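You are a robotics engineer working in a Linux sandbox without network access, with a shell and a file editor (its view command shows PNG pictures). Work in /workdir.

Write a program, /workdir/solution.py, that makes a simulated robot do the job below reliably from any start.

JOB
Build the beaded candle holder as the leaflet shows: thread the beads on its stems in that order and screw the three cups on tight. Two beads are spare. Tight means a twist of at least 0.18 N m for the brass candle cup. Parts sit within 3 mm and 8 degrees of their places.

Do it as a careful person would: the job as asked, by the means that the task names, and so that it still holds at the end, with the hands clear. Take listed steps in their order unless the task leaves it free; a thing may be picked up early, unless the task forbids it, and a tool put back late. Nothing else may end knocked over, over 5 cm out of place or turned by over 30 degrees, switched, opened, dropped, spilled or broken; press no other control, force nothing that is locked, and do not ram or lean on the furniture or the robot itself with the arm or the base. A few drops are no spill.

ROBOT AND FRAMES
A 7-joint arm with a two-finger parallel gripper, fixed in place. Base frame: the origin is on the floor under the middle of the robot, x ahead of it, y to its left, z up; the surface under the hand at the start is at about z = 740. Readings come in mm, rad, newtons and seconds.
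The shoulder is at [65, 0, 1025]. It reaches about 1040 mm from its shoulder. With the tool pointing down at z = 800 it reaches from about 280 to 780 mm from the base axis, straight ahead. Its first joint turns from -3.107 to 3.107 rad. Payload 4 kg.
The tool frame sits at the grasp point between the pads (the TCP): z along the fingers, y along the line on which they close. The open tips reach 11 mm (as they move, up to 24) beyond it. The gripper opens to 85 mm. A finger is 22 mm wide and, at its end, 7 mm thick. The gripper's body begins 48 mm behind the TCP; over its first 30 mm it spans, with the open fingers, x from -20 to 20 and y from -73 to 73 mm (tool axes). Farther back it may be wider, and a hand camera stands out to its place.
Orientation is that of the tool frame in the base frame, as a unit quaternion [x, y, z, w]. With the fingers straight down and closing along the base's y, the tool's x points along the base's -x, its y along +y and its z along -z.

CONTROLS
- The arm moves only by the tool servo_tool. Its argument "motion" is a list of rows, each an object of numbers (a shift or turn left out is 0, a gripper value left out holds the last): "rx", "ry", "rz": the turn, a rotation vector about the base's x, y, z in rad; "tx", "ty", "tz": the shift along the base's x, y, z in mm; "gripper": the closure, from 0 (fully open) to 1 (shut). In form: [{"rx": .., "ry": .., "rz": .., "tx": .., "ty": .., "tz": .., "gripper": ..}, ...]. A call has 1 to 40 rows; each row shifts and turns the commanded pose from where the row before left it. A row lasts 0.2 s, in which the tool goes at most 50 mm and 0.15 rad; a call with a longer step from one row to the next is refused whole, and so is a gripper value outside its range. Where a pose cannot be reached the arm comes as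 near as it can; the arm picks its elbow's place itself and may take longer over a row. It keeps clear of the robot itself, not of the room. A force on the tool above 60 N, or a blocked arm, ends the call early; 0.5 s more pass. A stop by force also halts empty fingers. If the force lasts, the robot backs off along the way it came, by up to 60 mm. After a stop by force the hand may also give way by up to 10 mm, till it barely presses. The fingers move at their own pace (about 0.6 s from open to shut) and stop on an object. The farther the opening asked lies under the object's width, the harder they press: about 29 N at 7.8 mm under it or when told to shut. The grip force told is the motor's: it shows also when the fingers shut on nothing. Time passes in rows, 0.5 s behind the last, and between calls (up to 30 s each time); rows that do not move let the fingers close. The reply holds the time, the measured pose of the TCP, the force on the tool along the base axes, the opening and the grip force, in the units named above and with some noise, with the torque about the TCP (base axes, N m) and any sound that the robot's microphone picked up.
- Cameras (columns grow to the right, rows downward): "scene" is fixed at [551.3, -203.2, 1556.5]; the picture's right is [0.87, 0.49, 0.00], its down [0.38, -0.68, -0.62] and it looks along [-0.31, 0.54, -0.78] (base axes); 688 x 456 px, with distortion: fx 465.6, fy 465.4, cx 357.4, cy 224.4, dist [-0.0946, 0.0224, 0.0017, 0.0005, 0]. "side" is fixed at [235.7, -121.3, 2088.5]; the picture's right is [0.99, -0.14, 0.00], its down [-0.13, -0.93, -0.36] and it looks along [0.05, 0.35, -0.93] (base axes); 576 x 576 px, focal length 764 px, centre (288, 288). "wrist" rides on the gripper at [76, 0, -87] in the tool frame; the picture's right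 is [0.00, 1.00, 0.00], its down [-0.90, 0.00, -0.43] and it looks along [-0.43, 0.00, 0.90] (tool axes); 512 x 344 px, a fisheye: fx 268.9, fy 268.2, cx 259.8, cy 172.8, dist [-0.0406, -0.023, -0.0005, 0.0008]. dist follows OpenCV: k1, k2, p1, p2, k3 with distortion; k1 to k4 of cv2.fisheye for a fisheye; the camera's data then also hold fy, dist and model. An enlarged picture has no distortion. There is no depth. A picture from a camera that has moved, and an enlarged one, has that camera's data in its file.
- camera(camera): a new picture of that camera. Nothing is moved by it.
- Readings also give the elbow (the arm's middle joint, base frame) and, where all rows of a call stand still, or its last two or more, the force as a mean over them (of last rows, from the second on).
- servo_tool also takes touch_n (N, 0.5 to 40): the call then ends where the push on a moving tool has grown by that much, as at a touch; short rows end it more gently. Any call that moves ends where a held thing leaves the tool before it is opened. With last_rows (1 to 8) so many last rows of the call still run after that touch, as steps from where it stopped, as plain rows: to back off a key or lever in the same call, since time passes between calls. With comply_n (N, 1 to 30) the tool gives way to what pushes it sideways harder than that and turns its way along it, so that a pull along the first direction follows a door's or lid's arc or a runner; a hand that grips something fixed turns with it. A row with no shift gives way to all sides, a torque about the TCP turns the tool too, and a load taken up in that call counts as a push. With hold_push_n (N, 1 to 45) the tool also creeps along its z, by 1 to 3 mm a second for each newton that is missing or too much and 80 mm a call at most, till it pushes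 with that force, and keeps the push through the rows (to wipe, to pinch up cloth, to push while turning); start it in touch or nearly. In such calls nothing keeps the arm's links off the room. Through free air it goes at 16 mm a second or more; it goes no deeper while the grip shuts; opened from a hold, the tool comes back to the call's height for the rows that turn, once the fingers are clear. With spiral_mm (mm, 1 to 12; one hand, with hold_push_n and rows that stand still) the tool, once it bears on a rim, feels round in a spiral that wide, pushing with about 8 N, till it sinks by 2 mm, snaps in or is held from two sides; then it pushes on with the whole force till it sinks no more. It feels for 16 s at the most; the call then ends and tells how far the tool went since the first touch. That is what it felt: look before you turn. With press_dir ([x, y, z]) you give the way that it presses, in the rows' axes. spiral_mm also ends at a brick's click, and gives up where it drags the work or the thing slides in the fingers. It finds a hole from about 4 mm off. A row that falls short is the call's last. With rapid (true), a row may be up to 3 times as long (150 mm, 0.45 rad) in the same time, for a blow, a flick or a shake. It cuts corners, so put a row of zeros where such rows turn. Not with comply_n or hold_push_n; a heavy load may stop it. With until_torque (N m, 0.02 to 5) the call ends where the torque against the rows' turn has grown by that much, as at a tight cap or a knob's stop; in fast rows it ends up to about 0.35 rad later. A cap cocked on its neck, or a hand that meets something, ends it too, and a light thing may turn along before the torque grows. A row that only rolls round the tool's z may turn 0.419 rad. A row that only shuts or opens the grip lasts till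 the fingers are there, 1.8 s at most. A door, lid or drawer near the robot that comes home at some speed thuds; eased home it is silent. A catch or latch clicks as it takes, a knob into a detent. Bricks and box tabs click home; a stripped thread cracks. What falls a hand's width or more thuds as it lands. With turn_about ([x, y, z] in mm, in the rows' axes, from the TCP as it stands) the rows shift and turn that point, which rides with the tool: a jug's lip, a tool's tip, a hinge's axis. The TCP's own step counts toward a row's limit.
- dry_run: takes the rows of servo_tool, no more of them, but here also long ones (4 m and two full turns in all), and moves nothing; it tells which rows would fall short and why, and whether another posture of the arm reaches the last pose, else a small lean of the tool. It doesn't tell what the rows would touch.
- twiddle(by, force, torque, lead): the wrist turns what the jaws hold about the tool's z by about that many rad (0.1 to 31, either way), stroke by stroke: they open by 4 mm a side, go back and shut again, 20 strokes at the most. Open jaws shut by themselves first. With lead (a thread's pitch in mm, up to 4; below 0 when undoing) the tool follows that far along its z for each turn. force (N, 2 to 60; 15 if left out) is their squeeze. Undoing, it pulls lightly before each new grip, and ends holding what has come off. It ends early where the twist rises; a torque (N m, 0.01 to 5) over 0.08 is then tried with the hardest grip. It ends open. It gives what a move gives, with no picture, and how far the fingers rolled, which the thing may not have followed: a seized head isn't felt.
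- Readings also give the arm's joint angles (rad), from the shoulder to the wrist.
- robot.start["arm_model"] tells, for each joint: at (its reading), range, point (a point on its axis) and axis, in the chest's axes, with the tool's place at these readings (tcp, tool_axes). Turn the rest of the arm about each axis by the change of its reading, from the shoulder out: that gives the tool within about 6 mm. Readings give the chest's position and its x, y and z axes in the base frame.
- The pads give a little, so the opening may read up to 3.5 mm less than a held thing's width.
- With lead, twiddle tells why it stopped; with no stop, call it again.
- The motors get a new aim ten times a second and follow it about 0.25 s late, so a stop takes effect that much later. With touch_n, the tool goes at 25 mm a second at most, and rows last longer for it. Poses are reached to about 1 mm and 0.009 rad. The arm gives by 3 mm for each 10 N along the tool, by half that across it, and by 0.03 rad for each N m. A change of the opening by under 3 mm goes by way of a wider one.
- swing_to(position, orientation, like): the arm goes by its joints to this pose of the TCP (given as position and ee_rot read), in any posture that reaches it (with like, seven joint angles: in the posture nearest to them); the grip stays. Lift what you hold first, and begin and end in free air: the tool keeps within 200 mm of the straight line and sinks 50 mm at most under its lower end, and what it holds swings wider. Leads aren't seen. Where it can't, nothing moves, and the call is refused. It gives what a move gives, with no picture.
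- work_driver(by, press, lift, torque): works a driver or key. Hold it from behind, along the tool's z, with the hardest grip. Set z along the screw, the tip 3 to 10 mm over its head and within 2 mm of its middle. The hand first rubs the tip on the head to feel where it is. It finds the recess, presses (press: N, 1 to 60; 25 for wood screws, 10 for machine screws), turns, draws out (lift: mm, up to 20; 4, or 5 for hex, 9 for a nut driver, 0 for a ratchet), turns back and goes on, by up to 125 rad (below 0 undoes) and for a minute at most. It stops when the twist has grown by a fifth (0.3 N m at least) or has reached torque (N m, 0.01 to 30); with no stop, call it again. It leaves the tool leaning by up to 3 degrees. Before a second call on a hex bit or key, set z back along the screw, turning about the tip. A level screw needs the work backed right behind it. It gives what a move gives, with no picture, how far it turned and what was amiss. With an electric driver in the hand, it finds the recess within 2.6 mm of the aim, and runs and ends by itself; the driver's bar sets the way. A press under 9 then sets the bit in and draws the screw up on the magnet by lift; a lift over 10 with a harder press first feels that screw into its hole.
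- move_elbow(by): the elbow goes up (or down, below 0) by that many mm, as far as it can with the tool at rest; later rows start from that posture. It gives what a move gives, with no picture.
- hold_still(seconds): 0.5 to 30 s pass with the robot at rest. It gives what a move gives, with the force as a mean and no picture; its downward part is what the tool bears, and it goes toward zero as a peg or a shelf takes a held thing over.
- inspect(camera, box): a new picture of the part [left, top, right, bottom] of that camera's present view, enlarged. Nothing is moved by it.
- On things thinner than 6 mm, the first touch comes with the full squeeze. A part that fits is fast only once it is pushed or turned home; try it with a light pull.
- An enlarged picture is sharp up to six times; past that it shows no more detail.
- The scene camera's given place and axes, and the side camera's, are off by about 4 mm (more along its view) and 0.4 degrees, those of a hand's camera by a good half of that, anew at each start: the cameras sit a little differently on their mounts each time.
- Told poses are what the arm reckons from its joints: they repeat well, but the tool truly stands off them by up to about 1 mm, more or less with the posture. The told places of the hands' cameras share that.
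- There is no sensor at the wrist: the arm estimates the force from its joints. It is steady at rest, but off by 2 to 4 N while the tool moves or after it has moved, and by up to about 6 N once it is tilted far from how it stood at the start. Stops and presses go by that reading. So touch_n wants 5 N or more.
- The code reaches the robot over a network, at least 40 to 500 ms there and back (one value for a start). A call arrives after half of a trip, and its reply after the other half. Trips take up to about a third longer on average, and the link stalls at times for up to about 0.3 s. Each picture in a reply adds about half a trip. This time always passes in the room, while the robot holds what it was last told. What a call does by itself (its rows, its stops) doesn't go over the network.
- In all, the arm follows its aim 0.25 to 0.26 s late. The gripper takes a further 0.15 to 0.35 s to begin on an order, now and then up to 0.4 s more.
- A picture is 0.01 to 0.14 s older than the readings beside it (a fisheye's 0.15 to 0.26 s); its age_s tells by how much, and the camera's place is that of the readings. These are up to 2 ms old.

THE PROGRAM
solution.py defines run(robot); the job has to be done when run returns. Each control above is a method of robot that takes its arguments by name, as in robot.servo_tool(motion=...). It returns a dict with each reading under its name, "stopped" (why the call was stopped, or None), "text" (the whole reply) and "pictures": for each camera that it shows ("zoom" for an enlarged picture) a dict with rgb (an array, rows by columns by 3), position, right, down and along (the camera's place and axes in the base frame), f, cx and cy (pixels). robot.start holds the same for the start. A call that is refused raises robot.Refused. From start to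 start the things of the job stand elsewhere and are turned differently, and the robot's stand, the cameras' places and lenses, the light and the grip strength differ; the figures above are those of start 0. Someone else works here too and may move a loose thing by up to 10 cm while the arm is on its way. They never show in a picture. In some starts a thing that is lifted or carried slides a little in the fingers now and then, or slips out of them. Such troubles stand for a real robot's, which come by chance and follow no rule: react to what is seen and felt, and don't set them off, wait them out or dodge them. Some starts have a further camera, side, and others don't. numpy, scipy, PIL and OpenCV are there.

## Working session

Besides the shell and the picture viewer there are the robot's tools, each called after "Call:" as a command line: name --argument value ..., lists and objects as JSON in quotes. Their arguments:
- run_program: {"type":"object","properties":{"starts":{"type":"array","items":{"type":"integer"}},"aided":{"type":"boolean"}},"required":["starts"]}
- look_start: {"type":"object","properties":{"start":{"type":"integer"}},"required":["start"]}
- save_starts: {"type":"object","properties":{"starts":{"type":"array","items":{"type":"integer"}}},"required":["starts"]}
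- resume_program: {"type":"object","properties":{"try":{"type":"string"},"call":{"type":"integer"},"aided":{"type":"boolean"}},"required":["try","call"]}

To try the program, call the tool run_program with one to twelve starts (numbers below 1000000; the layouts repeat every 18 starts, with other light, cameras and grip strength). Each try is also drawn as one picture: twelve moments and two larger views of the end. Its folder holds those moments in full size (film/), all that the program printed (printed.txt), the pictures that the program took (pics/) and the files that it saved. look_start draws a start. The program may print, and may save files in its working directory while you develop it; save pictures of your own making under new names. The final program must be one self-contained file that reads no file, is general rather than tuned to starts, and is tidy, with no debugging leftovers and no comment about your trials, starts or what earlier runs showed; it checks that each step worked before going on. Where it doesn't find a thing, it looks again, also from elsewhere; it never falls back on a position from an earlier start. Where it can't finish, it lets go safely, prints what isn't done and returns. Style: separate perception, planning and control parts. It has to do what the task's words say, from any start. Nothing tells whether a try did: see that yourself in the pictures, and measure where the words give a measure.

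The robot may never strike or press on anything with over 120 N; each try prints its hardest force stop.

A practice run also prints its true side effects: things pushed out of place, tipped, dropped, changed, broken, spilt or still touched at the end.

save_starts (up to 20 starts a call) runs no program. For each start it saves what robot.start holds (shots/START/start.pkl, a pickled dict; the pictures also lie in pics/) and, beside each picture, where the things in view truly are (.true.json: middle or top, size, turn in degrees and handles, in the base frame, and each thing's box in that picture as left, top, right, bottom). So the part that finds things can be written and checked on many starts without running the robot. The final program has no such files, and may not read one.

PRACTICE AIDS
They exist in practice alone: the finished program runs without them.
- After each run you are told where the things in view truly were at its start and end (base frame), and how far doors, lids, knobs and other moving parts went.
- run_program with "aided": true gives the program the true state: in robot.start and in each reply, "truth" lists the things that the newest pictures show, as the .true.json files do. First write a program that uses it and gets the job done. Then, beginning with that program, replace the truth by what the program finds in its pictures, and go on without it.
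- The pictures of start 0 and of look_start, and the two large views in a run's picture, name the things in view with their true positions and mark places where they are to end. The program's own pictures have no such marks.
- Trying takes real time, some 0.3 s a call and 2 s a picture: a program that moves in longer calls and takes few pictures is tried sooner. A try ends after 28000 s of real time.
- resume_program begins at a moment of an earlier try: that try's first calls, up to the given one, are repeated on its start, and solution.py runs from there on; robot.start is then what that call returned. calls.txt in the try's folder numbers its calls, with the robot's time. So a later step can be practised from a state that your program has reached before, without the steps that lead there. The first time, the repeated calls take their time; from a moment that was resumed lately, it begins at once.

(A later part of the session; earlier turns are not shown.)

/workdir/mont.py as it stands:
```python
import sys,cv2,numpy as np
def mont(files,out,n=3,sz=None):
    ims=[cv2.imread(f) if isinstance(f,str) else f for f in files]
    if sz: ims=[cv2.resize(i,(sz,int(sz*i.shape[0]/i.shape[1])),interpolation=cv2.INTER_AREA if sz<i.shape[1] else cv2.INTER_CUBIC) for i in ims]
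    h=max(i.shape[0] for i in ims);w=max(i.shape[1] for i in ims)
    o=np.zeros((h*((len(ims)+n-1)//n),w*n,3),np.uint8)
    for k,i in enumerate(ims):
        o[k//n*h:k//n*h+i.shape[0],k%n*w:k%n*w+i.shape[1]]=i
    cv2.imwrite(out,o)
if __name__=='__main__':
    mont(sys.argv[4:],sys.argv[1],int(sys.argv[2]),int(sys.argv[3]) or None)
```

```bash
cd /workdir && cat src/30_view.py src/35_fixtures.py
```

```text
# ======================================================================================
# Perception
# ======================================================================================

class View:
    """A picture with its camera. For the hand camera, `hand` holds the boxes that hide things."""

    def __init__(self, picture, correction=None, hand=None):
        self.rgb = np.asarray(picture["rgb"])
        self.size = np.array(self.rgb.shape[1::-1])
        axes = np.column_stack([picture["right"], picture["down"], picture["along"]])
        self.told = Pose(np.array(picture["position"], float), Rotation.from_matrix(axes).as_matrix())
        self.camera = self.told if correction is None else self.told @ correction
        self.focal = np.array([picture["f"], picture.get("fy", picture["f"])], float)
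        self.centre = np.array([picture["cx"], picture["cy"]], float) - 0.5
        self.model, self.dist = picture.get("model"), picture.get("dist")
        self.hand = hand
        self._slopes, self._layers = {}, {}

    def project(self, points, camera=None):
        q = (camera or self.camera).to_local(points)
        if self.model == "fisheye":
            off = np.hypot(q[..., 0], q[..., 1]) + 1e-9
            t, k = np.arctan2(off, q[..., 2]), self.dist
            t = np.minimum(t, 1.5)
            bent = t * (1 + k[0] * t ** 2 + k[1] * t ** 4 + k[2] * t ** 6 + k[3] * t ** 8)
            xy = q[..., :2] * (bent / off)[..., None]
        else:
            xy = q[..., :2] / np.maximum(q[..., 2:], 1e-3)
            if self.model == "radial":
                r2 = np.minimum((xy ** 2).sum(-1, keepdims=True), 2.0)
                xy = xy * (1 + self.dist[0] * r2 + self.dist[1] * r2 ** 2)
        return xy * self.focal + self.centre

    def ray(self, uv):
        """The line of sight through a pixel."""
        target = (np.asarray(uv, float) - self.centre) / self.focal
        xy = target.copy()
        for _ in range(12):
            off = np.linalg.norm(xy) + 1e-9
            ray = self.camera.R @ (np.r_[xy / off * np.sin(off), np.cos(off)] if self.model == "fisheye" else np.r_[xy, 1])
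            xy += target - (self.project(self.camera.p + 100 * ray) - self.centre) / self.focal
        return unit(ray)

    def inside(self, uv, margin=1):
        ok = ((uv >= margin) & (uv <= self.size - 1 - margin)).all(-1)
        if self.model == "fisheye":
            ok &= np.linalg.norm((uv - self.centre) / self.focal, axis=-1) < 0.9
        return ok

    def unhidden(self, points, margin=0.7):
        if self.hand is None:
            return np.ones(points.shape[:-1], bool)
        return ~self.hand.hides(self.camera.p, points, margin)

    def scale(self, point):
        """Pixels per mm at a point."""
        depth = self.camera.to_local(point)
        return self.focal[0] / max(1.0, np.linalg.norm(depth) if self.model == "fisheye" else depth[2])

    def slopes(self, blur):
        """Relative gradients along u and along v of the brightness and of two colour differences."""
        if blur not in self._slopes:
            rgb = self.rgb.astype(np.float32)
            fine, level = cv2.GaussianBlur(rgb, (0, 0), blur), cv2.GaussianBlur(rgb, (0, 0), 4 * blur) + 14
            mix = np.array([[1 / 3, 1 / 3, 1 / 3], [1, -1, 0], [0, 1, -1]], np.float32)
            self._slopes[blur] = [cv2.transform(cv2.Sobel(fine, cv2.CV_32F, *d, scale=blur / 8) / level, mix)
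                                  for d in ((1, 0), (0, 1))]
        return self._slopes[blur]

    def edge_layers(self, shrink):
        """Edge strength from 0 to 1 across eight directions, in a reduced picture."""
        if shrink not in self._layers:
            along_u, along_v = (cv2.resize(g, None, fx=shrink, fy=shrink, interpolation=cv2.INTER_AREA)
                                for g in self.slopes(1.2 if shrink > 0.4 else 2.4))
            across = np.array([np.linalg.norm(along_u * np.cos(a) + along_v * np.sin(a), axis=-1)
                               for a in np.arange(8) * np.pi / 8], np.float32)
            strength = across.max(0) + 1e-6
            layers = (across / strength) ** 6 * strength ** 2 / (strength ** 2 + 0.025 ** 2)
            self._layers[shrink] = np.array([cv2.GaussianBlur(layer, (0, 0), 0.8) for layer in layers])
        return self._layers[shrink]


def sample(image, uv):
    """Bilinear samples of an image with up to four channels."""
    flat = np.asarray(uv, np.float32).reshape(-1, 2)
    pad = -len(flat) % 512
    grid = np.vstack([flat, np.zeros((pad, 2), np.float32)]).reshape(-1, 512, 2)
    out = cv2.remap(image, grid, None, cv2.INTER_LINEAR, borderMode=cv2.BORDER_REPLICATE)
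    return out.reshape(len(flat) + pad, -1)[:len(flat)].reshape(uv.shape[:-1] + image.shape[2:])


class Outline:
    """The edges that a shape at a pose shows in a view."""

    def __init__(self, view, shape, pose, covers=()):
        eye = pose.to_local(view.camera.p)
        sight = unit(eye - shape.points)
        left, right = (sight * shape.left).sum(1), (sight * shape.right).sum(1)
        rim = left * right < 0
        keep = np.flatnonzero(rim | ((shape.marks > 0) & (np.maximum(left, right) > 0.08)))
        steps = np.arange(0.7, 2 * shape.radius, 0.7) if shape.hollow else np.array([0.7, 1.4, 2.1, 3, 4, 5, 7])
        keep = keep[~shape.contains(shape.points[keep, None] + sight[keep, None] * steps[:, None]).any(1)]
        self.whole = shape.lengths[keep].sum()
        world = pose.to_world(shape.points[keep])
        seen = view.inside(view.project(world), 3) & view.unhidden(world)
        for other, place in covers:
            ray = world[:, None] + unit(view.camera.p - world)[:, None] * np.arange(1.0, 70, 1.5)[:, None]
            seen &= ~other.contains(place.to_local(ray)).any(1)
        keep, world = keep[seen], world[seen]
        self.share = shape.lengths[keep].sum() / (self.whole + 1e-9)
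        self.local = shape.points[keep]
        self.uv = view.project(world)
        along = view.project(world + 0.1 * shape.tangents[keep] @ pose.R.T) - self.uv
        self.normals = unit(along[:, ::-1] * [1, -1])
        self.hole = (shape.marks[keep] == Shape.HOLE)
        outward = self.uv - view.project(pose.to_world(self.local * [0, 0, 1]))
        self.normals *= np.where((self.normals * outward).sum(1) < 0, -1, 1)[:, None]
        self.rim = rim[keep] & (np.hypot(*self.local.T[:2]) > (0 if shape.hollow else 4))
        shown = shape.lengths[keep] * np.minimum(1, np.linalg.norm(along, axis=1) * 10 / view.scale(pose.p))
        self.weights = shown * np.where(self.hole, 2.5, np.where(self.rim, 1.0, 0.5))

    def response(self, view, uv, blur):
        """How strongly the picture changes across each edge; uv has shape (edges, samples, 2)."""
        along_u, along_v = view.slopes(blur)
        across = sample(along_u, uv) * self.normals[:, None, :1] + sample(along_v, uv) * self.normals[:, None, 1:]
        return np.where(self.hole[:, None], np.maximum(across[..., 0], 0), np.linalg.norm(across, axis=-1))

    def nearest_edges(self, view, span, blur):
        """For each edge point: the offset along its normal to the best picture edge, and its strength."""
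        offsets = np.linspace(-span, span, 2 * int(min(2 * span / blur, 20)) + 1)
        response = self.response(view, self.uv[:, None] + self.normals[:, None] * offsets[:, None], blur)
        inner = response[:, 1:-1]
        peaks = np.where((inner >= response[:, :-2]) & (inner > response[:, 2:]), inner, 0)
        best = (np.sqrt(peaks) * np.exp(-0.5 * (offsets[1:-1] / (0.7 * span)) ** 2)).argmax(1)
        rows = np.arange(len(best))
        before, at, after = (response[rows, best + k] for k in range(3))
        fine = np.clip((before - after) / (2 * np.minimum(before - 2 * at + after, -1e-9)), -0.5, 0.5)
        return offsets[best + 1] + fine * (offsets[1] - offsets[0]), peaks[rows, best]


@dataclass
class Fit:
    """A fitted pose; support is the share of the shape's edges that the picture shows where expected."""
    pose: Pose
    support: float = 0.0
    share: float = 0.0
    hole: float = 0.0


def nudged(pose, step):
    return Pose(pose.p + step[:3], pose.R @ turn(step[3:]))


def refine(views, shape, pose, slack=(20, 20, 20, 1, 1), spans=(1.6, 1.0, 0.6, 0.35), covers=(), anchor=None):
    """Draw a pose onto the picture edges.

    slack holds the expected error of the anchor (the first pose, if left out): three
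    lengths along the base axes, then tilt and spin.
    """
    anchor = anchor or pose
    stiffness = 1 / np.r_[slack[:4], slack[3], slack[4] if shape.faceted else 1e-3]
    for span in np.repeat(spans, 2):
        jacobians, misses, weights = [], [], []
        for view in views:
            outline = Outline(view, shape, pose, covers)
            if len(outline.uv) < 8:
                continue
            scale = view.scale(pose.p)
            pixels = max(span * scale, 2.5)
            offset, strength = outline.nearest_edges(view, pixels, 1.2 if pixels < 9 else 2.4)
            moves = [view.project(nudged(pose, step).to_world(outline.local)) - outline.uv for step in np.eye(6) * 1e-3]
            jacobians.append(np.column_stack([(m * outline.normals).sum(1) for m in moves]) * 1e3 / scale)
            misses.append(offset / scale)
            weights.append(outline.weights * strength / (strength + 0.03))
        if not misses:
            return Fit(pose)
        J, miss, weight = np.vstack(jacobians), np.concatenate(misses), np.concatenate(weights)
        drift = np.r_[pose.p - anchor.p, Rotation.from_matrix(pose.R.T @ swing(anchor.axis, pose.axis) @ pose.R).as_rotvec()]
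        step = np.zeros(6)
        for width in span * np.array([1.0, 0.5, 0.3, 0.2]):
            w = weight / (1 + ((miss - J @ step) / width) ** 2) ** 2 / span ** 2
            step = np.linalg.solve(J.T @ (J * w[:, None]) + np.diag(stiffness ** 2),
                                   J.T @ (w * miss) - stiffness ** 2 * drift)
        pose = nudged(pose, step)
    return judge(views, shape, pose, covers)


def judge(views, shape, pose, covers=()):
    hits, weights, holes, shares = [], [], [], []
    for view in views:
        outline = Outline(view, shape, pose, covers)
        shares.append(outline.share)
        if len(outline.uv) < 8:
            continue
        tolerance = max(0.15 * view.scale(pose.p), 1.0)
        offset, strength = outline.nearest_edges(view, 3 * tolerance, 1.2)
        hits.append(np.exp(-0.5 * (offset / tolerance) ** 2) * strength ** 2 / (strength ** 2 + 0.025 ** 2))
        weights.append(outline.weights)
        holes.append(outline.hole)
    if not hits:
        return Fit(pose)
    hit, weight, hole = np.concatenate(hits), np.concatenate(weights), np.concatenate(holes)
    return Fit(pose, float(hit @ weight / weight.sum()), float(np.mean(shares)),
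               float(hit[hole].mean()) if hole.sum() > 8 else 0.0)



def scan(view, shape, guesses, within, covers=(), rise=None):
    """Slide each guessed pose up to `within` mm across the picture. Returns (score, pose) pairs, best first.

    The poses slide in the plane across `rise`, or across the line of sight if that is left out.
    """
    middle = np.mean([guess.p for guess in guesses], axis=0)
    shrink = min(1.0, 2.0 / view.scale(middle))
    layers = view.edge_layers(round(shrink, 2))
    shrink, span = layers.shape[2] / view.size[0], int(within * view.scale(middle) * shrink) + 1
    layers = np.pad(layers, ((0, 0), (span, span), (span, span)))
    away = np.hypot(*np.mgrid[-span:span + 1, -span:span + 1]) / span
    results = []
    for guess in guesses:
        outline = Outline(view, shape, guess, covers)
        if len(outline.uv) < 8:
            continue
        cells = np.round((outline.uv + 0.5) * shrink - 0.5).astype(int)
        ways = np.round(np.arctan2(*outline.normals.T[::-1]) / np.pi * len(layers)).astype(int) % len(layers)
        total = np.zeros(away.shape, np.float32)
        for (u, v), way, weight in zip(cells, ways, outline.weights / outline.weights.sum()):
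            total += np.float32(weight) * layers[way, v:v + 2 * span + 1, u:u + 2 * span + 1]
        total *= 1 - 0.1 * away ** 2
        v, u = np.unravel_index(total.argmax(), total.shape)
        ray = view.ray(view.project(guess.p) + np.array([u - span, v - span]) / shrink)
        normal = ray if rise is None else rise
        place = view.camera.p + ray * ((guess.p - view.camera.p) @ normal) / (ray @ normal)
        results.append((float(total[v, u]), Pose(place, guess.R)))
    return sorted(results, key=lambda result: -result[0])


def log_colours(view, points):
    """Logarithms of red, green and blue at the points, and whether the picture holds each point."""
    uv = view.project(points)
    shown = view.inside(uv) & ((points - view.camera.p) @ view.camera.axis > 20)
    return np.log(sample(view.rgb, uv).astype(np.float32) + 10), shown


def blocked(view, points, balls=()):
    """Whether the hand or one of the balls covers each point in the picture."""
    mask = np.zeros(view.rgb.shape[:2], np.uint8)
    for frame in view.hand.wireframes(2.5) if view.hand else ():
        cv2.fillConvexPoly(mask, cv2.convexHull(np.clip(view.project(frame), -4000, 4000).astype(np.int32)), 255)
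    for *centre, radius in balls:
        if (centre - view.camera.p) @ view.camera.axis > radius:
            at = np.clip(view.project(np.array(centre)), -4000, 4000).astype(int)
            cv2.circle(mask, tuple(at.tolist()), int(radius * view.scale(centre) + 1.5), 255, -1)
    return sample(mask, view.project(points)) > 0


def holder_candidates(view, centre, span, step):
    """Where the view shows a dark slab with three brass collars on wood: (score, pose) pairs, best first."""
    offsets = np.arange(-span, span + 1, step)
    cells = grid(centre[0] + offsets, centre[1] + offsets, TABLE + FOOT[2] - 3)
    colours, shown = log_colours(view, cells)
    shown &= ~blocked(view, cells)
    if not shown.any():
        return []
    light = colours[..., :2].mean(-1)
    dark = (np.clip((np.percentile(light[shown], 80) - light - 0.45) / 0.4, 0, 1) * shown).astype(np.float32)
    warm = (np.clip((colours[..., 0] - colours[..., 2] - 0.15) / 0.15, 0, 1) * shown * (1 - dark)).astype(np.float32)
    patch = grid(*[np.arange(-(165 // step), 165 // step + 1) * step] * 2)
    angles = np.arange(0, np.pi, deg(step))
    scores = []
    for angle in angles:
        along, across, _ = np.abs(np.moveaxis(patch @ turn(angle * UP), -1, 0))
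        beyond = np.maximum(along - FOOT[0] / 2, across - FOOT[1] / 2)
        collar = np.hypot(np.minimum(along, np.abs(along - STEM_PITCH)), across)
        top, around, brass = (mask.astype(np.float32) / mask.sum() for mask in
                              ((beyond < -1) & (collar > 13), (beyond > 3) & (beyond < 24), collar < 9))
        scores.append(0.7 * cv2.filter2D(dark, -1, top - 0.8 * around) + cv2.filter2D(warm, -1, 0.15 * (around + brass)))
    scores = np.array(scores)
    best, candidates = scores.max(0), []
    for _ in range(3):
        at = np.unravel_index(best.argmax(), best.shape)
        axes = turn(angles[scores[:, at[0], at[1]].argmax()] * UP)
        if axes[:, 1] @ cells[at] < 0:
            axes = turn(np.pi * UP) @ axes
        candidates.append((float(best[at]), Pose(cells[at], axes)))
        best = np.where(np.linalg.norm(cells - cells[at], axis=-1) < 120, -1, best)
    return candidates


def find_board(views, holder):
    """The leaflet's board behind the holder, and how well its white sheet and dark panel match (up to 1).

    Its frame lies at the middle of the lower edge, with y up the sheet and z toward the reader.
    """
    def pose(q):
        return holder @ Pose(np.array([q[0], q[1], 6.0]), turn(deg(q[2]) * UP) @ turn([np.pi / 2 - BOARD_LEAN, 0, 0]))

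    def matcher(step):
        cells = grid(np.arange(-45, BOARD[0] + 45, step) - BOARD[0] / 2, np.arange(-40, BOARD[1] + 40, step)).reshape(-1, 3)
        x, y, _ = cells.T
        left, right, low, high = BOARD_PANEL
        sheet = (np.abs(x) < BOARD[0] / 2) & (y > 0) & (y < BOARD[1])
        model = np.where((x > left) & (x < right) & (y > low) & (y < high), -1.5, np.where(sheet, 1.0, 0.0))

        def match(q):
            total = count = 0.0
            for view in views:
                colours, shown = log_colours(view, pose(q).to_world(cells))
                if shown.sum() > 30:
                    a, b = colours[shown, 2] - colours[shown, 2].mean(), model[shown] - model[shown].mean()
                    total += shown.sum() * (a @ b) / (np.linalg.norm(a) * np.linalg.norm(b) + 1e-6)
                    count += shown.sum()
            return total / max(count, len(cells))
        return match

    guess = np.array(max(itertools.product(range(-300, 301, 30), range(90, 331, 20), (-20, -10, 0, 10, 20)),
                         key=matcher(22.0)), float)
    match = matcher(5.0)
    best = minimize(lambda q: -match(q), guess, method="Nelder-Mead",
                    options=dict(initial_simplex=np.vstack([guess, guess + np.diag([15, 10, 5])]), xatol=0.3, fatol=1e-3))
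    return pose(best.x), -best.fun


def fit_tip(view, guess, within, covers=(), slack=20.0):
    """A stem's tip near a guess whose height is trusted."""
    starts = [Pose(guess + 0.6 * within * offset) for offset in [0, *map(heading, np.arange(6) * np.pi / 3)]]
    poses = [pose for _, pose in scan(view, STEM_TIP, starts, within / 2, covers, UP)[:4]]
    return max((refine([view], STEM_TIP, pose, (slack, slack, 0.05, 0.002, 1), (1.0, 0.6, 0.35), covers, Pose(guess))
                for pose in poses), key=lambda fit: fit.support, default=Fit(Pose(guess)))


def calibrate(sightings, height):
    """The hand camera's error of mounting and the place of a point at about that height, from (view, point) pairs."""
    def misses(q):
        correction, rows = Pose(q[:3], turn(q[3:6])), []
        for view, fitted in sightings:
            expected, seen = (view.told @ correction).to_local(q[6:]), view.camera.to_local(fitted)
            rows.append((expected[:2] - seen[:2] / seen[2] * expected[2]) / 0.25)
        return np.r_[np.ravel(rows), q[:3] / [2.5, 2.5, 4.0], q[3:6] / 0.004, (q[8] - height) / 0.25]

    start = np.r_[np.zeros(6), np.median([fitted for _, fitted in sightings], axis=0)]
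    q = least_squares(misses, start, loss="soft_l1", f_scale=1.5, x_scale="jac").x
    return Pose(q[:3], turn(q[3:6])), q[6:]
```

```bash
cd /workdir && cat src/40_parts.py src/50_arm_model.py
```

```text
def ramp(x, low, high):
    return np.clip((x - low) / (high - low), 0, 1)


def tints(colours, grey):
    """For logarithmic colours: the saturation, and how well each fits each coloured kind of part."""
    chroma = -np.diff(colours, axis=-1) - grey
    hue, saturation = np.degrees(np.arctan2(chroma[..., 1], chroma[..., 0])), np.linalg.norm(chroma, axis=-1)
    return saturation, {name: ramp(np.abs((hue - middle + 180) % 360 - 180), half + 5, half - 5)
                        * ramp(saturation, least, least + 0.15) for name, (middle, half, least) in HUES.items()}


class TopView:
    """A wide picture redrawn as seen from straight above, at the height of the loose parts' middles."""
    STEP, HEIGHT, STEEPEST = 2.0, 12.0, deg(54)

    def __init__(self, view, bench, held=None):
        self.view, self.bench, self.eye = view, bench, view.camera.p
        span = min(460.0, (self.eye[2] - bench.level) * np.tan(self.STEEPEST))
        offsets = np.arange(-span, span, self.STEP)
        self.cells = grid(self.eye[0] + offsets, self.eye[1] + offsets, bench.level + self.HEIGHT)
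        colours, shown = log_colours(view, self.cells)
        balls = np.vstack([bench.stem_balls(stem) + [0, 0, 0, 1.5] for stem in range(3)])
        if held:
            balls = np.vstack([balls, balls_at(view.hand.pose.to_world(held.pose.p), held.kind.ball + 6)])
        self.valid = (shown & ~blocked(view, self.cells, balls) & ~bench.behind_board(self.eye, self.cells)
                      & (unit(self.eye - self.cells)[..., 2] > np.cos(self.STEEPEST)) & bench.in_work_area(self.cells))
        foot = bench.on_foot(self.at_height(self.cells, FOOT[2]), 3) | bench.on_foot(self.at_height(self.cells, 0), 3)
        chroma = -np.diff(colours, axis=-1)
        self.wood = self.valid & ~foot & (np.linalg.norm(chroma - WOOD, axis=-1) < 0.16)
        wood = np.median(colours[self.wood], axis=0) if self.wood.sum() > 300 else 5.0 - np.r_[0, np.cumsum(WOOD)] + 0.24
        self.grey = GREY - np.diff(wood) - WOOD
        saturation, self.fits = tints(colours, self.grey)
        light = colours.mean(-1) - wood.mean()
        self.dark = ramp(light, -0.45, -0.7) * ~foot
        self.fits["black"] = ramp(light, -0.6, -0.9) * ramp(saturation, 0.4, 0.25) * ~foot
        self.fits["pink"] *= ramp(light, -0.5, -0.3)
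        self.coloured = np.max(list(self.fits.values()), axis=0)
        pale = ramp(saturation, 0.2, 0.12)
        self.white = self.standing_out(colours, 11, 20, 0.5 * foot) * self.mean(pale, self.disc(11))[0]
        busy, share = self.mean(np.maximum(self.coloured, pale * ramp(light, 0.05, 0.15) * ~foot), self.disc(14))
        self.vacant = (share > 0.97) & (np.maximum(busy, 0.5 * cv2.dilate(self.white, self.disc(8).astype(np.uint8))) < 0.17)
        self.wood &= (light > -0.3) & (self.coloured < 0.3)

    def at_height(self, points, height):
        """Where the lines of sight through the points are so high above the table."""
        return self.eye + (points - self.eye) * (self.eye[2] - self.bench.level - height) / np.maximum(self.eye[2] - points[..., 2:], 1)

    def disc(self, outer, inner=-1.0):
        reach = int(outer / self.STEP)
        radius = np.hypot(*np.mgrid[-reach:reach + 1, -reach:reach + 1]) * self.STEP
        return ((radius <= outer) & (radius > inner)).astype(np.float32)

    def mean(self, layer, kernel):
        """The mean of a layer over the valid cells under a kernel, and the share of them that is valid."""
        total, share = (cv2.filter2D(image.astype(np.float32), -1, kernel / kernel.sum(), borderType=cv2.BORDER_CONSTANT)
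                        for image in (layer * self.valid, self.valid))
        return total / np.maximum(share, 1e-3), share

    def standing_out(self, colours, inner, outer, extra):
        """How clearly each cell is the middle of a disc that is bluer and brighter than its surroundings all round."""
        blue, light = (cv2.GaussianBlur(layer, (0, 0), 0.7) for layer in (colours[..., 2], colours.mean(-1)))
        steps = []
        for angle in np.arange(12) * np.pi / 6:
            near, far = (np.round(heading(angle)[:2] * radius / self.STEP).astype(int) for radius in (inner, outer))
            bluer, brighter = (np.roll(layer, near, (0, 1)) - np.roll(layer, far, (0, 1)) for layer in (blue, light))
            steps.append(ramp(bluer - extra, 0.08, 0.22) * ramp(brighter, 0.02, 0.1))
        return np.mean(steps, axis=0, dtype=np.float32) ** 2

    def at(self, layer, point):
        """The value of a layer where the picture shows a point."""
        column, row = np.round((self.at_height(point, self.HEIGHT) - self.cells[0, 0])[:2] / self.STEP).astype(int)
        return layer[row, column] if 0 <= min(row, column) and max(row, column) < len(layer) else 0

    def bare_spots(self):
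        """Points of the table with nothing but wood around them."""
        bare = cv2.erode(self.wood.astype(np.uint8), self.disc(30).astype(np.uint8), borderValue=0)
        return list(self.at_height(self.cells[::12, ::12][bare[::12, ::12] > 0], 0.0))

    def parts(self):
        """The loose parts that the picture shows."""
        peaks = []
        for name, kind in KINDS.items():
            radius = kind.shape.radius
            layer = self.coloured if name == "white" else self.fits["orange" if name == "cup" else name]
            inner, share = self.mean(layer, self.disc(radius, 3))
            outer, around = self.mean(self.dark if name == "black" else layer, self.disc(radius + 13, radius + 5))
            score = (self.white - 1.5 * inner if name == "white" else inner - 1.2 * outer) * (share > 0.55) * (around > 0.3)
            tops = (score > 0.42) & (score == cv2.dilate(score, self.disc(10).astype(np.uint8)))
            peaks += [(float(score[at]) + 0.12 * (name == "cup"), name, at, share[at] > 0.92 and around[at] > 0.55)
                      for at in zip(*np.nonzero(tops))]
        taken, found = [], []
        for score, name, at, whole in sorted(peaks, reverse=True):
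            shape, cell = KINDS[name].shape, self.cells[at]
            if all(flat_distance(cell, other) > 0.8 * (shape.radius + radius) for other, radius in taken):
                taken.append((cell, shape.radius))
                place = self.at_height(cell, (FOOT[2] if self.bench.on_foot(cell) else 1.5) + shape.height / 2)
                if whole:
                    detail = self.view.scale(place) * unit(self.eye - place)[2] ** 2
                    found.append(Part(name, Pose(place), detail, {name: score ** 2 * min(detail, 0.7)}))
        return found


def update_parts(bench, top):
    """Merge a top view into the list of loose parts: add new ones, move known ones, drop those that are gone."""
    unseen = list(bench.parts)
    for seen in top.parts():
        known = min(unseen, key=lambda part: flat_distance(part.pose.p, seen.pose.p), default=None)
        away = flat_distance(known.pose.p, seen.pose.p) if known else np.inf
        if away > 0.75 * (seen.kind.shape.radius + (known or seen).kind.shape.radius):
            bench.parts.append(seen)
            continue
        unseen.remove(known)
        for name, vote in seen.votes.items():
            known.votes[name] = known.votes.get(name, 0.0) + vote
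        known.name = max(known.votes, key=known.votes.get)
        if known.name == seen.name and (seen.detail > known.detail or away > 3 + 2.5 / seen.detail):
            known.pose, known.detail = seen.pose, seen.detail
    for part in unseen:
        if top.at(top.vacant, part.pose.p):
            bench.parts.remove(part)


def colour_match(view, name, pose, grey):
    """Whether the surface of a part at that pose has the part's colour, glare left aside."""
    shape = KINDS[name].shape
    facing = (unit(pose.to_local(view.camera.p) - shape.points) * (shape.left + shape.right)).sum(1) > 0.7
    local = shape.points[facing & (np.hypot(*shape.points.T[:2]) > 6)] * 0.94
    colours, shown = log_colours(view, pose.to_world(local))
    colours = colours[shown & view.unhidden(pose.to_world(local), 1.5)]
    if len(colours) < 20:
        return False
    saturation, fits = tints(colours, grey)
    light = colours.mean(-1)
    if name == "white":
        return np.mean((saturation < 0.3) & (light > 4.3)) > 0.7
    if name == "black":
        return np.mean(saturation < 0.4) > 0.6 and np.mean(light < 4.4) > 0.2
    own, glare = fits["orange" if name == "cup" else name].mean(), np.mean((saturation < 0.4) & (light > 5))
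    return own > max(0.12, 0.45 * (1 - glare))


def spun(shape, pose):
    """The poses that differ from this one by a turn about its axis and look different."""
    turns = np.arange(3) * 2 * np.pi / (3 * shape.sides) if shape.faceted else [0.0]
    return [Pose(pose.p, pose.R @ turn(angle * UP)) for angle in turns]


def fit_part(view, name, guesses, within, grey, rise=None, keep=4):
    """The best fit of a part of the right colour among the guessed poses."""
    shape = KINDS[name].shape
    ranked = scan(view, shape, [pose for guess in guesses for pose in spun(shape, guess)], within, rise=rise)
    fits = [refine([view], shape, pose) for _, pose in ranked[:keep]]
    return max((fit for fit in fits if fit.share > 0.3 and colour_match(view, name, fit.pose, grey)),
               key=lambda fit: fit.support + 0.15 * fit.hole, default=Fit(guesses[0]))


def examine_loose(view, part, bench):
    """The exact pose of a part that lies on the table, or None if it is not there."""
    shape, eye = part.kind.shape, view.camera.p

    def lowered(pose, floor):
        return Pose(eye + (pose.p - eye) * (eye[2] - floor - shape.reach(pose, -UP)) / (eye[2] - pose.p[2]), pose.R)

    floor = bench.level + (FOOT[2] if bench.on_foot(part.pose.p) else 0.0)
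    fit = fit_part(view, part.name, [lowered(pose, floor + 2) for pose in (Pose(part.pose.p), part.pose)], 12, bench.grey, UP, 3)
    if fit.support < 0.75 or fit.hole < 0.5 and not (shape.hollow or shape.faceted):
        leans = (20, 54, 110) if shape.hollow else (20, 50, 70, 90)
        poses = [Pose(part.pose.p, turn(heading(azimuth) * deg(lean)))
                 for lean in leans for azimuth in np.arange(0, 2 * np.pi, np.pi / (4 if lean < 30 else 8))]
        other = fit_part(view, part.name, [lowered(pose, floor + 2) for pose in poses], 12, bench.grey, UP, 8)
        fit = max(fit, other, key=lambda fit: fit.support + 0.15 * fit.hole - 0.03 * (fit is other))
    height = fit.pose.p[2] - shape.reach(fit.pose, -UP) - floor
    print('   loose',part.name,fit.pose.p,'tilt %.0f sup %.2f hole %.2f share %.2f height %.1f'%(np.degrees(angle_between(fit.pose.axis,UP)),fit.support,fit.hole,fit.share,height))
    if fit.support < 0.42 or not -8 < height < 13:
        return None
    pose = fit.pose if shape.hollow or fit.pose.axis[2] > 0 else Pose(fit.pose.p, fit.pose.R @ turn([np.pi, 0, 0]))
    ring = [np.r_[pose.p[:2], floor] + heading(angle) * (shape.radius + 3) for angle in np.arange(24) * np.pi / 12]
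    colours, shown = log_colours(view, np.array(ring))
    on_mat = np.mean(tints(colours, bench.grey)[0] < 0.19) > 0.55 and height > 1 and not bench.on_foot(pose.p)
    leaning = deg(7) < angle_between(pose.axis, UP) < deg(35)
    return lowered(pose, floor + (MAT if on_mat and not leaning else 0.0))


def examine_held(view, part, bench):
    """The fit of the part between the fingers, which may have slid or turned there."""
    tool = view.hand.pose
    fit = fit_part(view, part.name, [tool @ part.pose], 6, bench.grey)
    if fit.support < 0.65 or fit.hole < 0.4 and not (part.kind.shape.hollow or part.kind.shape.faceted):
        poses = [tool @ Pose(part.pose.p, turn([0, angle, 0]) @ part.pose.R) for angle in np.radians(np.arange(-90, 90, 12))]
        other = fit_part(view, part.name, poses, 12, bench.grey, keep=8)
        fit = max(fit, other, key=lambda fit: fit.support + 0.15 * fit.hole - 0.03 * (fit is other))
    return fit


def examine_stack(view, name, stem, bench, count):
    """How far above its seat a part sits on a stem that holds so many others, or None if it is not on the stem."""
    seat, best = bench.seat(stem, name, count), None
    shape = KINDS[name].shape
    for gap in np.arange(0, bench.tips[stem][2] - seat.p[2] + shape.height / 2, 6):
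        fit = fit_part(view, name, [seat.shifted(UP * gap)], 3, bench.grey, keep=2)
        sight = unit(fit.pose.p - view.camera.p)
        off = fit.pose.p - seat.p
        along = -(off[:2] @ sight[:2]) / (sight[:2] @ sight[:2] + 0.3 ** 2)
        off = off + along * sight
        if fit.support > 0.4 and np.hypot(*off[:2]) < 3.5 and (best is None or fit.support > best[0] + 0.05):
            best = fit.support, float(off[2])
            print('   stack',name,off,'along %.1f sup %.2f hole %.2f'%(along,fit.support,fit.hole))
            if abs(off[2]) < 4:
                break

# ======================================================================================
# Planning
# ======================================================================================

class Reach:
    """What the arm can reach, and how the tool goes from one pose to the next."""
    MAX_ROLL = deg(140)
    MIN_BEND, MAX_BEND = deg(14), deg(108)

    def __init__(self, start):
        model = start["arm_model"]
        points = np.array(model["point"], float) + start["chest position"]
        self.shoulder = np.r_[points[0, :2], points[1, 2]]
        self.upper = np.linalg.norm(points[3] - points[1])
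        self.fore = np.linalg.norm(points[5] - points[3])
        self.hand = np.linalg.norm(np.array(model["tcp"]) - model["point"][5])

    def bearing(self, point):
        return azimuth_of(point - self.shoulder)

    def radius(self, point):
        return flat_distance(point, self.shoulder)

    def facing(self, pose):
        """Azimuth of the camera's side of the hand, on the branch that the last joint allows."""
        bearing = self.bearing(pose.p - self.hand * pose.axis)
        return bearing + wrap(azimuth_of(pose.R[:, 1]) + np.pi / 2 - bearing)

    def elbow(self, pose):
        """Where the elbow is when it stands as high as it can."""
        line = pose.p - self.hand * pose.axis - self.shoulder
        span, out = np.linalg.norm(line), unit(line)
        along = (self.upper ** 2 - self.fore ** 2 + span ** 2) / (2 * span)
        return self.shoulder + out * along + unit(UP - out * out[2]) * np.sqrt(max(self.upper ** 2 - along ** 2, 0))

    def spare(self, pose):
        """How far a pose lies inside the arm's limits, in mm or half degrees; negative outside."""
        wrist = pose.p - self.hand * pose.axis
        span = np.linalg.norm(wrist - self.shoulder)
        room = min(self.upper + self.fore - 14 - span, span - 270, self.radius(wrist) - 230)
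        if room < 0:
            return room
        bend = angle_between(wrist - self.elbow(pose), pose.axis)
        roll = abs(self.facing(pose) - self.bearing(wrist))
        return min(room, 2 * np.degrees(min(self.MAX_BEND - bend, bend - self.MIN_BEND, self.MAX_ROLL - roll)))

    def between(self, a, b):
        """The motion from a to b as a function of 0..1, with its length and its turn."""
        spin = self.facing(b) - self.facing(a)
        rest = Rotation.from_matrix(turn(-spin * UP) @ b.R @ a.R.T).as_rotvec()

        def at(s):
            return Pose(a.p + s * (b.p - a.p), turn(s * spin * UP) @ turn(s * rest) @ a.R)
        return at, float(np.linalg.norm(b.p - a.p)), abs(spin) + float(np.linalg.norm(rest))
```

```bash
cd /workdir && cat src/55_planner.py; cat dev.py lg.py facet.py
```

```text
@dataclass
class Grasp:
    pose: Pose
    width: float
    opening: float
    cost: float = 0.0

    @property
    def hover(self):
        return self.pose.shifted(-50 * self.pose.axis)


@dataclass
class Threading:
    """The tool's axes that hold a part upright over a stem, and how deep the stem may enter before it is let go."""
    axes: np.ndarray
    held: Part
    tip: np.ndarray
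    depth: float = 0.0
    cost: float = 0.0

    def at(self, depth):
        """The tool's pose when the tip is so far inside the part."""
        middle = self.tip + UP * (self.held.kind.shape.height / 2 - depth)
        return Pose(middle - self.axes @ self.held.pose.p, self.axes)

    def viewing(self, camera):
        """A pose beside the tip, from which the camera (given in the tool frame) sees both tip and part."""
        shape, outward = self.held.kind.shape, heading(azimuth_of(self.axes[:, 1]) + np.pi / 2)
        sight = self.axes @ (self.held.pose.p - camera)
        lean = np.arctan2(sight @ outward, -sight[2])
        back = (self.held.kind.ball + 9) / np.cos(lean) + (14 + shape.height / 2) * np.tan(lean)
        return self.at(-14).shifted(-outward * float(np.clip(back, 8, 45)))


class Planner:
    """Chooses poses and paths that the arm reaches and that keep the hand off everything on the bench."""
    TILTS = np.radians([0, 3, 6, 10, -6, -12, 15, 21, -20, 28, 36, 43, 50])
    LYING_TILTS = np.radians([0, 20, 30, 40, 48, 55, -20, -30, -36, -42])
    MARGIN = 14.0

    def __init__(self, reach, bench, camera):
        self.reach, self.bench, self.camera = reach, bench, camera

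    def clearance(self, pose, opening, balls, held=None):
        """The gap between the hand, forearm and held part, and the balls; for the hand's body also the table."""
        hand = Hand(pose, opening)
        gap = hand.bottoms()[4:].min() - self.bench.level - MAT
        near = balls[np.linalg.norm(balls[:, :3] - (pose.p - 150 * pose.axis), axis=1) < 270]
        if len(near):
            gap = min(gap, (hand.distances(near[:, :3]) - near[:, 3]).min())
            if held:
                gaps = np.linalg.norm(near[:, :3] - pose.to_world(held.pose.p), axis=1) - near[:, 3] - held.kind.ball
                gap = min(gap, gaps.min())
        if len(balls):
            wrist = pose.p - self.reach.hand * pose.axis
            forearm = self.reach.elbow(pose) - wrist
            share = np.clip((balls[:, :3] - wrist) @ forearm / (forearm @ forearm), 0, 1)
            gap = min(gap, (np.linalg.norm(balls[:, :3] - wrist - share[:, None] * forearm, axis=1) - balls[:, 3]).min() - 65)
        return float(gap)

    def is_free(self, pose, opening=85.0, held=None):
        return self.reach.spare(pose) > 4 and self.clearance(pose, opening, self.bench.balls(), held) > self.MARGIN

    def route(self, start, goal, opening, held=None):
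        """The poses to go through, the goal being the last, or None."""
        balls = self.bench.balls()
        ends = [(pose, self.clearance(pose, opening, balls, held), min(0, self.reach.spare(pose))) for pose in (start, goal)]
        checked = {}

        def allowed(pose):
            away = [np.linalg.norm(pose.p - end.p) for end, _, _ in ends]
            margin = min(self.MARGIN, *(gap - 2.5 + 0.15 * d for d, (_, gap, _) in zip(away, ends)))
            slack = min(0, *(spare - 3 + 0.05 * d for d, (_, _, spare) in zip(away, ends)))
            return self.reach.spare(pose) >= slack and self.clearance(pose, opening, balls, held) >= margin

        def open_way(a, b):
            if (id(a), id(b)) not in checked:
                at, length, angle = self.reach.between(a, b)
                shares = np.linspace(0, 1, int(max(length / 10, angle / 0.07)) + 2)
                checked[id(a), id(b)] = all(allowed(at(s)) for s in np.r_[shares[::4], shares])
            return checked[id(a), id(b)]

        def exits(pose):
            lifts = [UP * (self.bench.level + height - pose.p[2]) for height in (130, 190, 250, 340)]
            moves = [lift for lift in lifts if lift[2] > 10] + [-pose.axis * back for back in (40, 120, 220)]
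            return [[]] + [[pose.shifted(move)] for move in moves]

        hubs = [[]] + [[self.lookout(self.reach.bearing(pose.p), radius, height)]
                       for pose in (start, goal) for radius, height in ((520, 250), (470, 360))]
        hubs += [hubs[1] + hubs[3], hubs[2] + hubs[4]]
        paths = [a + hub + b + [goal] for a, hub, b in itertools.product(exits(start), hubs, exits(goal))]
        paths.sort(key=lambda path: sum(np.linalg.norm(a.p - b.p) + 70 for a, b in zip([start] + path, path)))
        return next((path for path in paths if all(open_way(a, b) for a, b in zip([start] + path, path))), None)

    def lookout(self, bearing, radius, height, tilt=0.0):
        place = self.reach.shoulder + heading(bearing) * radius
        return Pose(np.r_[place[:2], self.bench.level + height], tool_axes(bearing, tilt))

    def views_of(self, point, distance, turns, tilts, opening=85.0, held=None):
        """Free poses that have the point so far from the camera, a little above the middle of the picture."""
        ahead = self.camera + distance * heading(0) * -np.sin(deg(17)) + distance * UP * np.cos(deg(17))
        for swivel, tilt in itertools.product(turns, tilts):
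            axes = tool_axes(self.reach.bearing(point) + deg(swivel), deg(tilt))
            pose = Pose(point - axes @ ahead, axes)
            if self.is_free(pose, opening, held):
                yield pose

    @staticmethod
    def favourite(part):
        """The side from which to come at a part; it changes after each failure."""
        return deg((0, 50, -50, 95, -95)[part.failures % 5])

    def _pinch(self, axes, contact, width, floors):
        """The tool's pose that has the contact well inside the pads and the finger tips above the floors."""
        tip = Hand.tip(width)
        spots = grid(np.arange(-7, 8.0), [0.0])[0, :, None] + UP * (tip - np.arange(1.0, 17.5, 0.5))[:, None]
        corners = np.array([(x, y * (width / 2 + 9), tip) for x in (-11, 11) for y in (-1, 1)])
        free = np.ones(spots.shape[:2], bool)
        for point, normal in floors:
            free &= (contact - point) @ normal - spots @ (axes.T @ normal) + (corners @ (axes.T @ normal)).min() >= 1.9
        if not free.any():
            return None, 0.0
        inset = tip - spots[..., 2]
        hold = np.where(free, 1 / (1.6 / (11 - np.abs(spots[..., 0])) + 1 / inset) - 0.08 * np.abs(spots[..., 0]), -9)
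        best = np.unravel_index(hold.argmax(), hold.shape)
        return Pose(contact - axes @ spots[best], axes), float(hold[best])

    def _pinches(self, part):
        """Ways to take a part between the pads, before any look at the things around it."""
        kind, pose = part.kind, part.pose
        bearing, table = self.reach.bearing(pose.p), (UP * self.bench.level, UP)
        if pose.axis[2] > np.cos(deg(35)):
            floors = [table, (pose.to_world(UP * kind.floor), pose.axis)]
            ways = [(swing(UP, pose.axis) @ tool_axes(bearing + swivel, tilt), kind.hold, kind.width)
                    for swivel in np.radians(np.arange(-135, 136, 15)) for tilt in self.TILTS]
        else:
            floors = [table, (pose.p - UP * kind.shape.reach(pose, -UP), UP)]
            if part.name == "cup":
                floors.append((pose.to_world(UP * kind.floor), pose.axis))
            along = azimuth_of(pose.axis)
            ways = [(tool_axes(along + swivel, tilt), kind.hold, kind.width)
                    for swivel in np.radians([0, 180, 8, -8, 172, -172]) for tilt in self.LYING_TILTS]
            if part.name != "cup" and abs(pose.axis[2]) < 0.3:
                ways += [(tool_axes(along + swivel, tilt), 0.0, kind.shape.height)
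                         for swivel in (np.pi / 2, -np.pi / 2) for tilt in self.TILTS]
        for axes, hold, width in ways:
            tool, firmness = self._pinch(axes, pose.to_world(UP * hold), width, floors)
            if tool and min(self.reach.spare(tool), self.reach.spare(tool.shifted(-50 * tool.axis))) > 3:
                swivel = abs(self.reach.facing(tool) - bearing - self.favourite(part))
                yield Grasp(tool, width, width + 16, swivel / deg(50) + angle_between(tool.axis, -UP) / deg(12)
                            + max(0.0, 2.5 - firmness) + max(0.0, 15 - self.reach.spare(tool)) / 5)

    def grasp(self, part, stem, present=None):
        """The best way to take a part that is to go on a stem; a hand that is already `present` is rather kept."""
        balls, best, onward = self.bench.balls(without=part), None, {}
        grasps = list(self._pinches(part))
        if present:
            for grasp in grasps:
                grasp.cost += min(1.0, Rotation.from_matrix(present.R.T @ grasp.pose.R).magnitude() / deg(12))
        for grasp in sorted(grasps, key=lambda grasp: grasp.cost):
            if best and grasp.cost >= best.cost:
                break
            way = [grasp.pose.shifted(-back * grasp.pose.axis) for back in (0, 12, 25, 50)]
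            for spread in (16, 10):
                gap = min(self.clearance(pose, grasp.width + spread, balls) for pose in way)
                if gap > 5:
                    break
            if gap < 1:
                continue
            held = Part(part.name, upended(part.name, grasp.pose.inverse() @ part.pose))
            key = tuple(np.round(held.pose.axis, 1))
            if key not in onward:
                threading = self.threading(held, stem)
                onward[key] = threading.cost if threading else 7 + self.landing_cost(held)
            grasp.opening = grasp.width + spread
            grasp.cost += onward[key] + max(0.0, 12 - gap) ** 2 / 12 + (16 - spread) / 6
            if best is None or grasp.cost < best.cost:
                best = grasp
        return best

    def threading(self, held, stem):
        """How to bring a held part down a stem, or None if it lies too askew in the fingers."""
        axis, shape, tip = held.pose.axis, held.kind.shape, self.bench.tips[stem]
        tilt = np.arctan2(axis[0], -axis[2])
        if held.name == "cup":
            if angle_between(axis, -UP) > deg(4) or np.hypot(*held.pose.p[:2]) > 2.5:
                return None
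        elif not deg(-44) < tilt < deg(57) or abs(axis[1]) > np.sin(deg(18)):
            return None
        top, balls = self.bench.stack_top(stem), self.bench.balls()
        on_stem = np.linalg.norm(balls[:, :2] - tip[:2], axis=1) < 1
        balls = balls[~(on_stem & (balls[:, 3] > 5) & (balls[:, 2] > top - 30))]
        opening, best = held.kind.width + 14, None
        for away, swivel in sorted((abs(s - self.favourite(held)), s) for s in np.radians(np.arange(-120, 121, 15))):
            cost = away / deg(60) + max(0.0, -tilt - deg(15)) / deg(8) + max(0.0, tilt - deg(35)) / deg(10)
            if best and cost >= best.cost:
                break
            axes = tool_axes(azimuth_of(self.bench.holder.R[:, 1]) + swivel, tilt)
            plan = Threading(swing(axes @ axis, UP) @ axes, held, tip)
            lowest = Hand(plan.at(0), held.kind.width).bottoms()[:2].min()
            deepest = CUP_LEAD_IN + 2 if held.name == "cup" else min(52.0, tip[2] - top - 2, lowest - top - 2)
            gap = min(self.clearance(plan.viewing(self.camera), opening, balls), self.clearance(plan.at(0), opening, balls))
            for depth in np.linspace(deepest / 6, deepest, 6):
                deeper = self.clearance(plan.at(depth), opening, balls)
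                if deeper < 4:
                    break
                plan.depth, gap = float(depth), min(gap, deeper)
            spare = min(self.reach.spare(pose) for pose in (plan.viewing(self.camera), plan.at(-45), plan.at(plan.depth)))
            if gap < 4 or spare < 3 or plan.depth < min(deepest - 0.1, shape.height + 2):
                continue
            plan.cost = cost + (deepest - plan.depth) / 15 + max(0.0, 10 - gap) / 4 + max(0.0, 15 - spare) / 8
            if best is None or plan.cost < best.cost:
                best = plan
        return best

    @staticmethod
    def _landing(held):
        """The tool's tilt for putting a held part down, and by how much the part then misses standing upright."""
        axis = held.pose.axis
        tilt = float(np.clip(np.arctan2(axis[0], -axis[2]), deg(-40), deg(54)))
        return tilt, angle_between(tool_axes(0, tilt) @ axis, UP)

    def landing_cost(self, held):
        tilt, askew = self._landing(held)
        return 25.0 if askew > deg(20) else abs(tilt) / deg(40) + askew / deg(3)

    def landing(self, held, present):
        """The tool's pose that stands a held part on a bare spot, else lays it there pointing at the robot."""
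        tilt, askew = self._landing(held)
        standing = askew < deg(32 if held.name == "cup" else 22) or abs(tilt) < deg(30) and askew < deg(40)
        balls, options = self.bench.balls(), []
        for spot, swivel in itertools.product(self.bench.spots.values(), np.radians(np.arange(-135, 136, 22.5))):
            bearing = self.reach.bearing(spot)
            axes = tool_axes(bearing + swivel, tilt if standing else 0.0)
            axis = axes @ held.pose.axis
            if standing:
                axes = swing(axis, unit(UP + heading(azimuth_of(axes[:, 0])) * (axis @ heading(azimuth_of(axes[:, 0])))
                                        * (abs(tilt) > deg(39)))) @ axes
            elif held.name != "cup":
                axes = swing(axis, unit(axis * [1, 1, 0])) @ axes
            part = Pose(np.zeros(3), axes @ held.pose.R)
            pose = Pose(spot + UP * held.kind.shape.reach(part, -UP) - axes @ held.pose.p, axes)
            pose = pose.shifted(UP * max(0.0, spot[2] + 1 - Hand(pose, held.kind.width).bottoms().min()))
            spare = min(self.reach.spare(pose), self.reach.spare(pose.shifted(UP * 50)))
            if spare > 8:
                crosswise = 0.0 if standing else 4 * abs(np.cross(part.axis, heading(bearing))[2])
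                options.append((abs(swivel) / deg(60) + flat_distance(spot, present.p) / 400 + crosswise
                                + abs(self.reach.radius(spot) - 570) / 80, len(options), pose))
        for margin, (_, _, pose) in itertools.product((16, 8), sorted(options)):
            way = (pose, pose.shifted(UP * 50), pose.shifted(-50 * pose.axis))
            if all(self.clearance(p, held.kind.width + 16, balls, held) > margin for p in way):
                return pose
        return None


def upended(name, pose):
    """A bead is the same from both ends: in the tool frame, let its axis point toward the hand."""
    if name != "cup" and pose.axis[2] > 0:
        return Pose(pose.p, pose.R @ turn([np.pi, 0, 0]))
    return pose
import glob,pickle,json,time,sys
def load(*names):
    g={'__name__':'__main__'}
    src=''.join(open(f).read() for f in sorted(glob.glob('/workdir/src/*.py')) if not names or any(n in f for n in names))
    import __main__; exec(compile(src,'sol','exec'),__main__.__dict__)
import numpy as np, cv2
np.set_printoptions(precision=2,suppress=True,linewidth=200)
def draw(view,shape,pose,im=None,col=(0,255,0),covers=()):
    import __main__ as M
    if im is None: im=np.ascontiguousarray(view.rgb[...,::-1])
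    o=M.Outline(view,shape,pose,covers)
    for u in o.uv: cv2.circle(im,(int(round(u[0]*8)),int(round(u[1]*8))),8,col,-1,cv2.LINE_AA,3)
    return im
def loadlog(run):
    L=pickle.load(open(run+'/log.pkl','rb'))
    return L
def viewof(l,state=None):
    import __main__ as M
    p=dict(l['pic']); 
    if p['rgb'].ndim==1: p['rgb']=np.ascontiguousarray(cv2.imdecode(p['rgb'],1)[...,::-1])
    st=state or l['state']; r=l['reply']
    if l['cam'] in('scene','side'): return M.View(p)
    return M.View(p,M.Pose(*st['cor']),M.Hand(toolof(l),r['opening']))
def toolof(l):
    import __main__ as M
    r=l['reply']; return M.Pose(np.array(r['position']),M.Rotation.from_quat(r['ee_rot']).as_matrix())
def benchof(st):
    import __main__ as M
    b=M.Bench(); b.level=st['level']; b.holder=M.Pose(*st['holder']); b.board=M.Pose(*st['board']); b.tips=list(st['tips']); b.stacks=tuple(list(x) for x in st['stacks'])
    b.parts=[M.Part(n,M.Pose(*p),d) for n,p,d in st['parts']]; return b
def truthof(i):
    t=json.load(open(f'/workdir/shots/{i%18}/pics/000_scene.true.json'))
    return t if isinstance(t,list) else t['things']
import sys,pickle,cv2,numpy as np
from mont import mont
# lg.py run ncols size idx...
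L=pickle.load(open(sys.argv[1]+'/log.pkl','rb'))
if len(sys.argv)<3: print([(i,l['tag'],l['n'],l['cam']) for i,l in enumerate(L)]); sys.exit()
idx=[]
for a in sys.argv[4:]: idx+=list(range(len(L))[slice(*[int(x) if x else None for x in a.split(':')])]) if ':' in a else [int(a)]
ims=[]
for i in idx:
    p=L[i]['pic']['rgb']; im=np.ascontiguousarray(p[...,::-1]) if p.ndim==3 else cv2.imdecode(p,1)
    cv2.putText(im,f"{i} {L[i]['tag']}",(4,20),0,.6,(0,0,0),4); cv2.putText(im,f"{i} {L[i]['tag']}",(4,20),0,.6,(255,255,255),1); ims.append(im)
mont(ims,'v/a.png',int(sys.argv[2]),int(sys.argv[3]))
from dev import *; load()
def phase(v,pose,N=None):
    a=np.arange(720)*2*np.pi/720; rs=np.linspace(11.0,12.6,33)
    P=pose.p+np.stack([np.outer(np.cos(a),rs),np.outer(np.sin(a),rs),np.full((720,33),19.)],-1)@swing(UP,pose.axis).T
    g=sample(cv2.GaussianBlur(v.rgb[...,1].astype(np.float32),(0,0),.8),v.project(P)); d=np.maximum(np.diff(g,axis=1),0)**2
    r=(d*(rs[1:]+rs[:-1])/2).sum(1)/d.sum(1); F=np.fft.rfft(r)/360
    if N is None: return 16+np.abs(F[16:90]).argmax()
    return -np.angle(F[N])/N, abs(F[N])
if __name__=='__main__':
  L=pickle.load(open(sys.argv[1]+'/log.pkl','rb')); sh=KINDS['cup'].shape; P=Pose(np.array([357.5,449,889.])); last=None; cum=0; y0=None
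  for i,l in enumerate(L):
    r=l['reply']; T=Pose(np.array(r['position']),Rotation.from_quat(r['ee_rot']).as_matrix()); v=View(l['pic'],None,Hand(T,r['opening']))
    f=refine([v],sh,scan(v,sh,[P],4)[0][1])
    if i==0: N=phase(v,f.pose); print('N',N)
    ph,amp=phase(v,f.pose,N); y=azimuth_of(v.told.R[:,0]); y0=y if y0 is None else y0
    if last is not None: cum+=wrap((ph-last)*N)/N
    last=ph
    print(l['tag'],'hand %.3f cup %.3f amp %.3f M %.2f z %.2f'%(-wrap(y-y0),-cum,amp,r['moment'][2],f.pose.p[2]))
```

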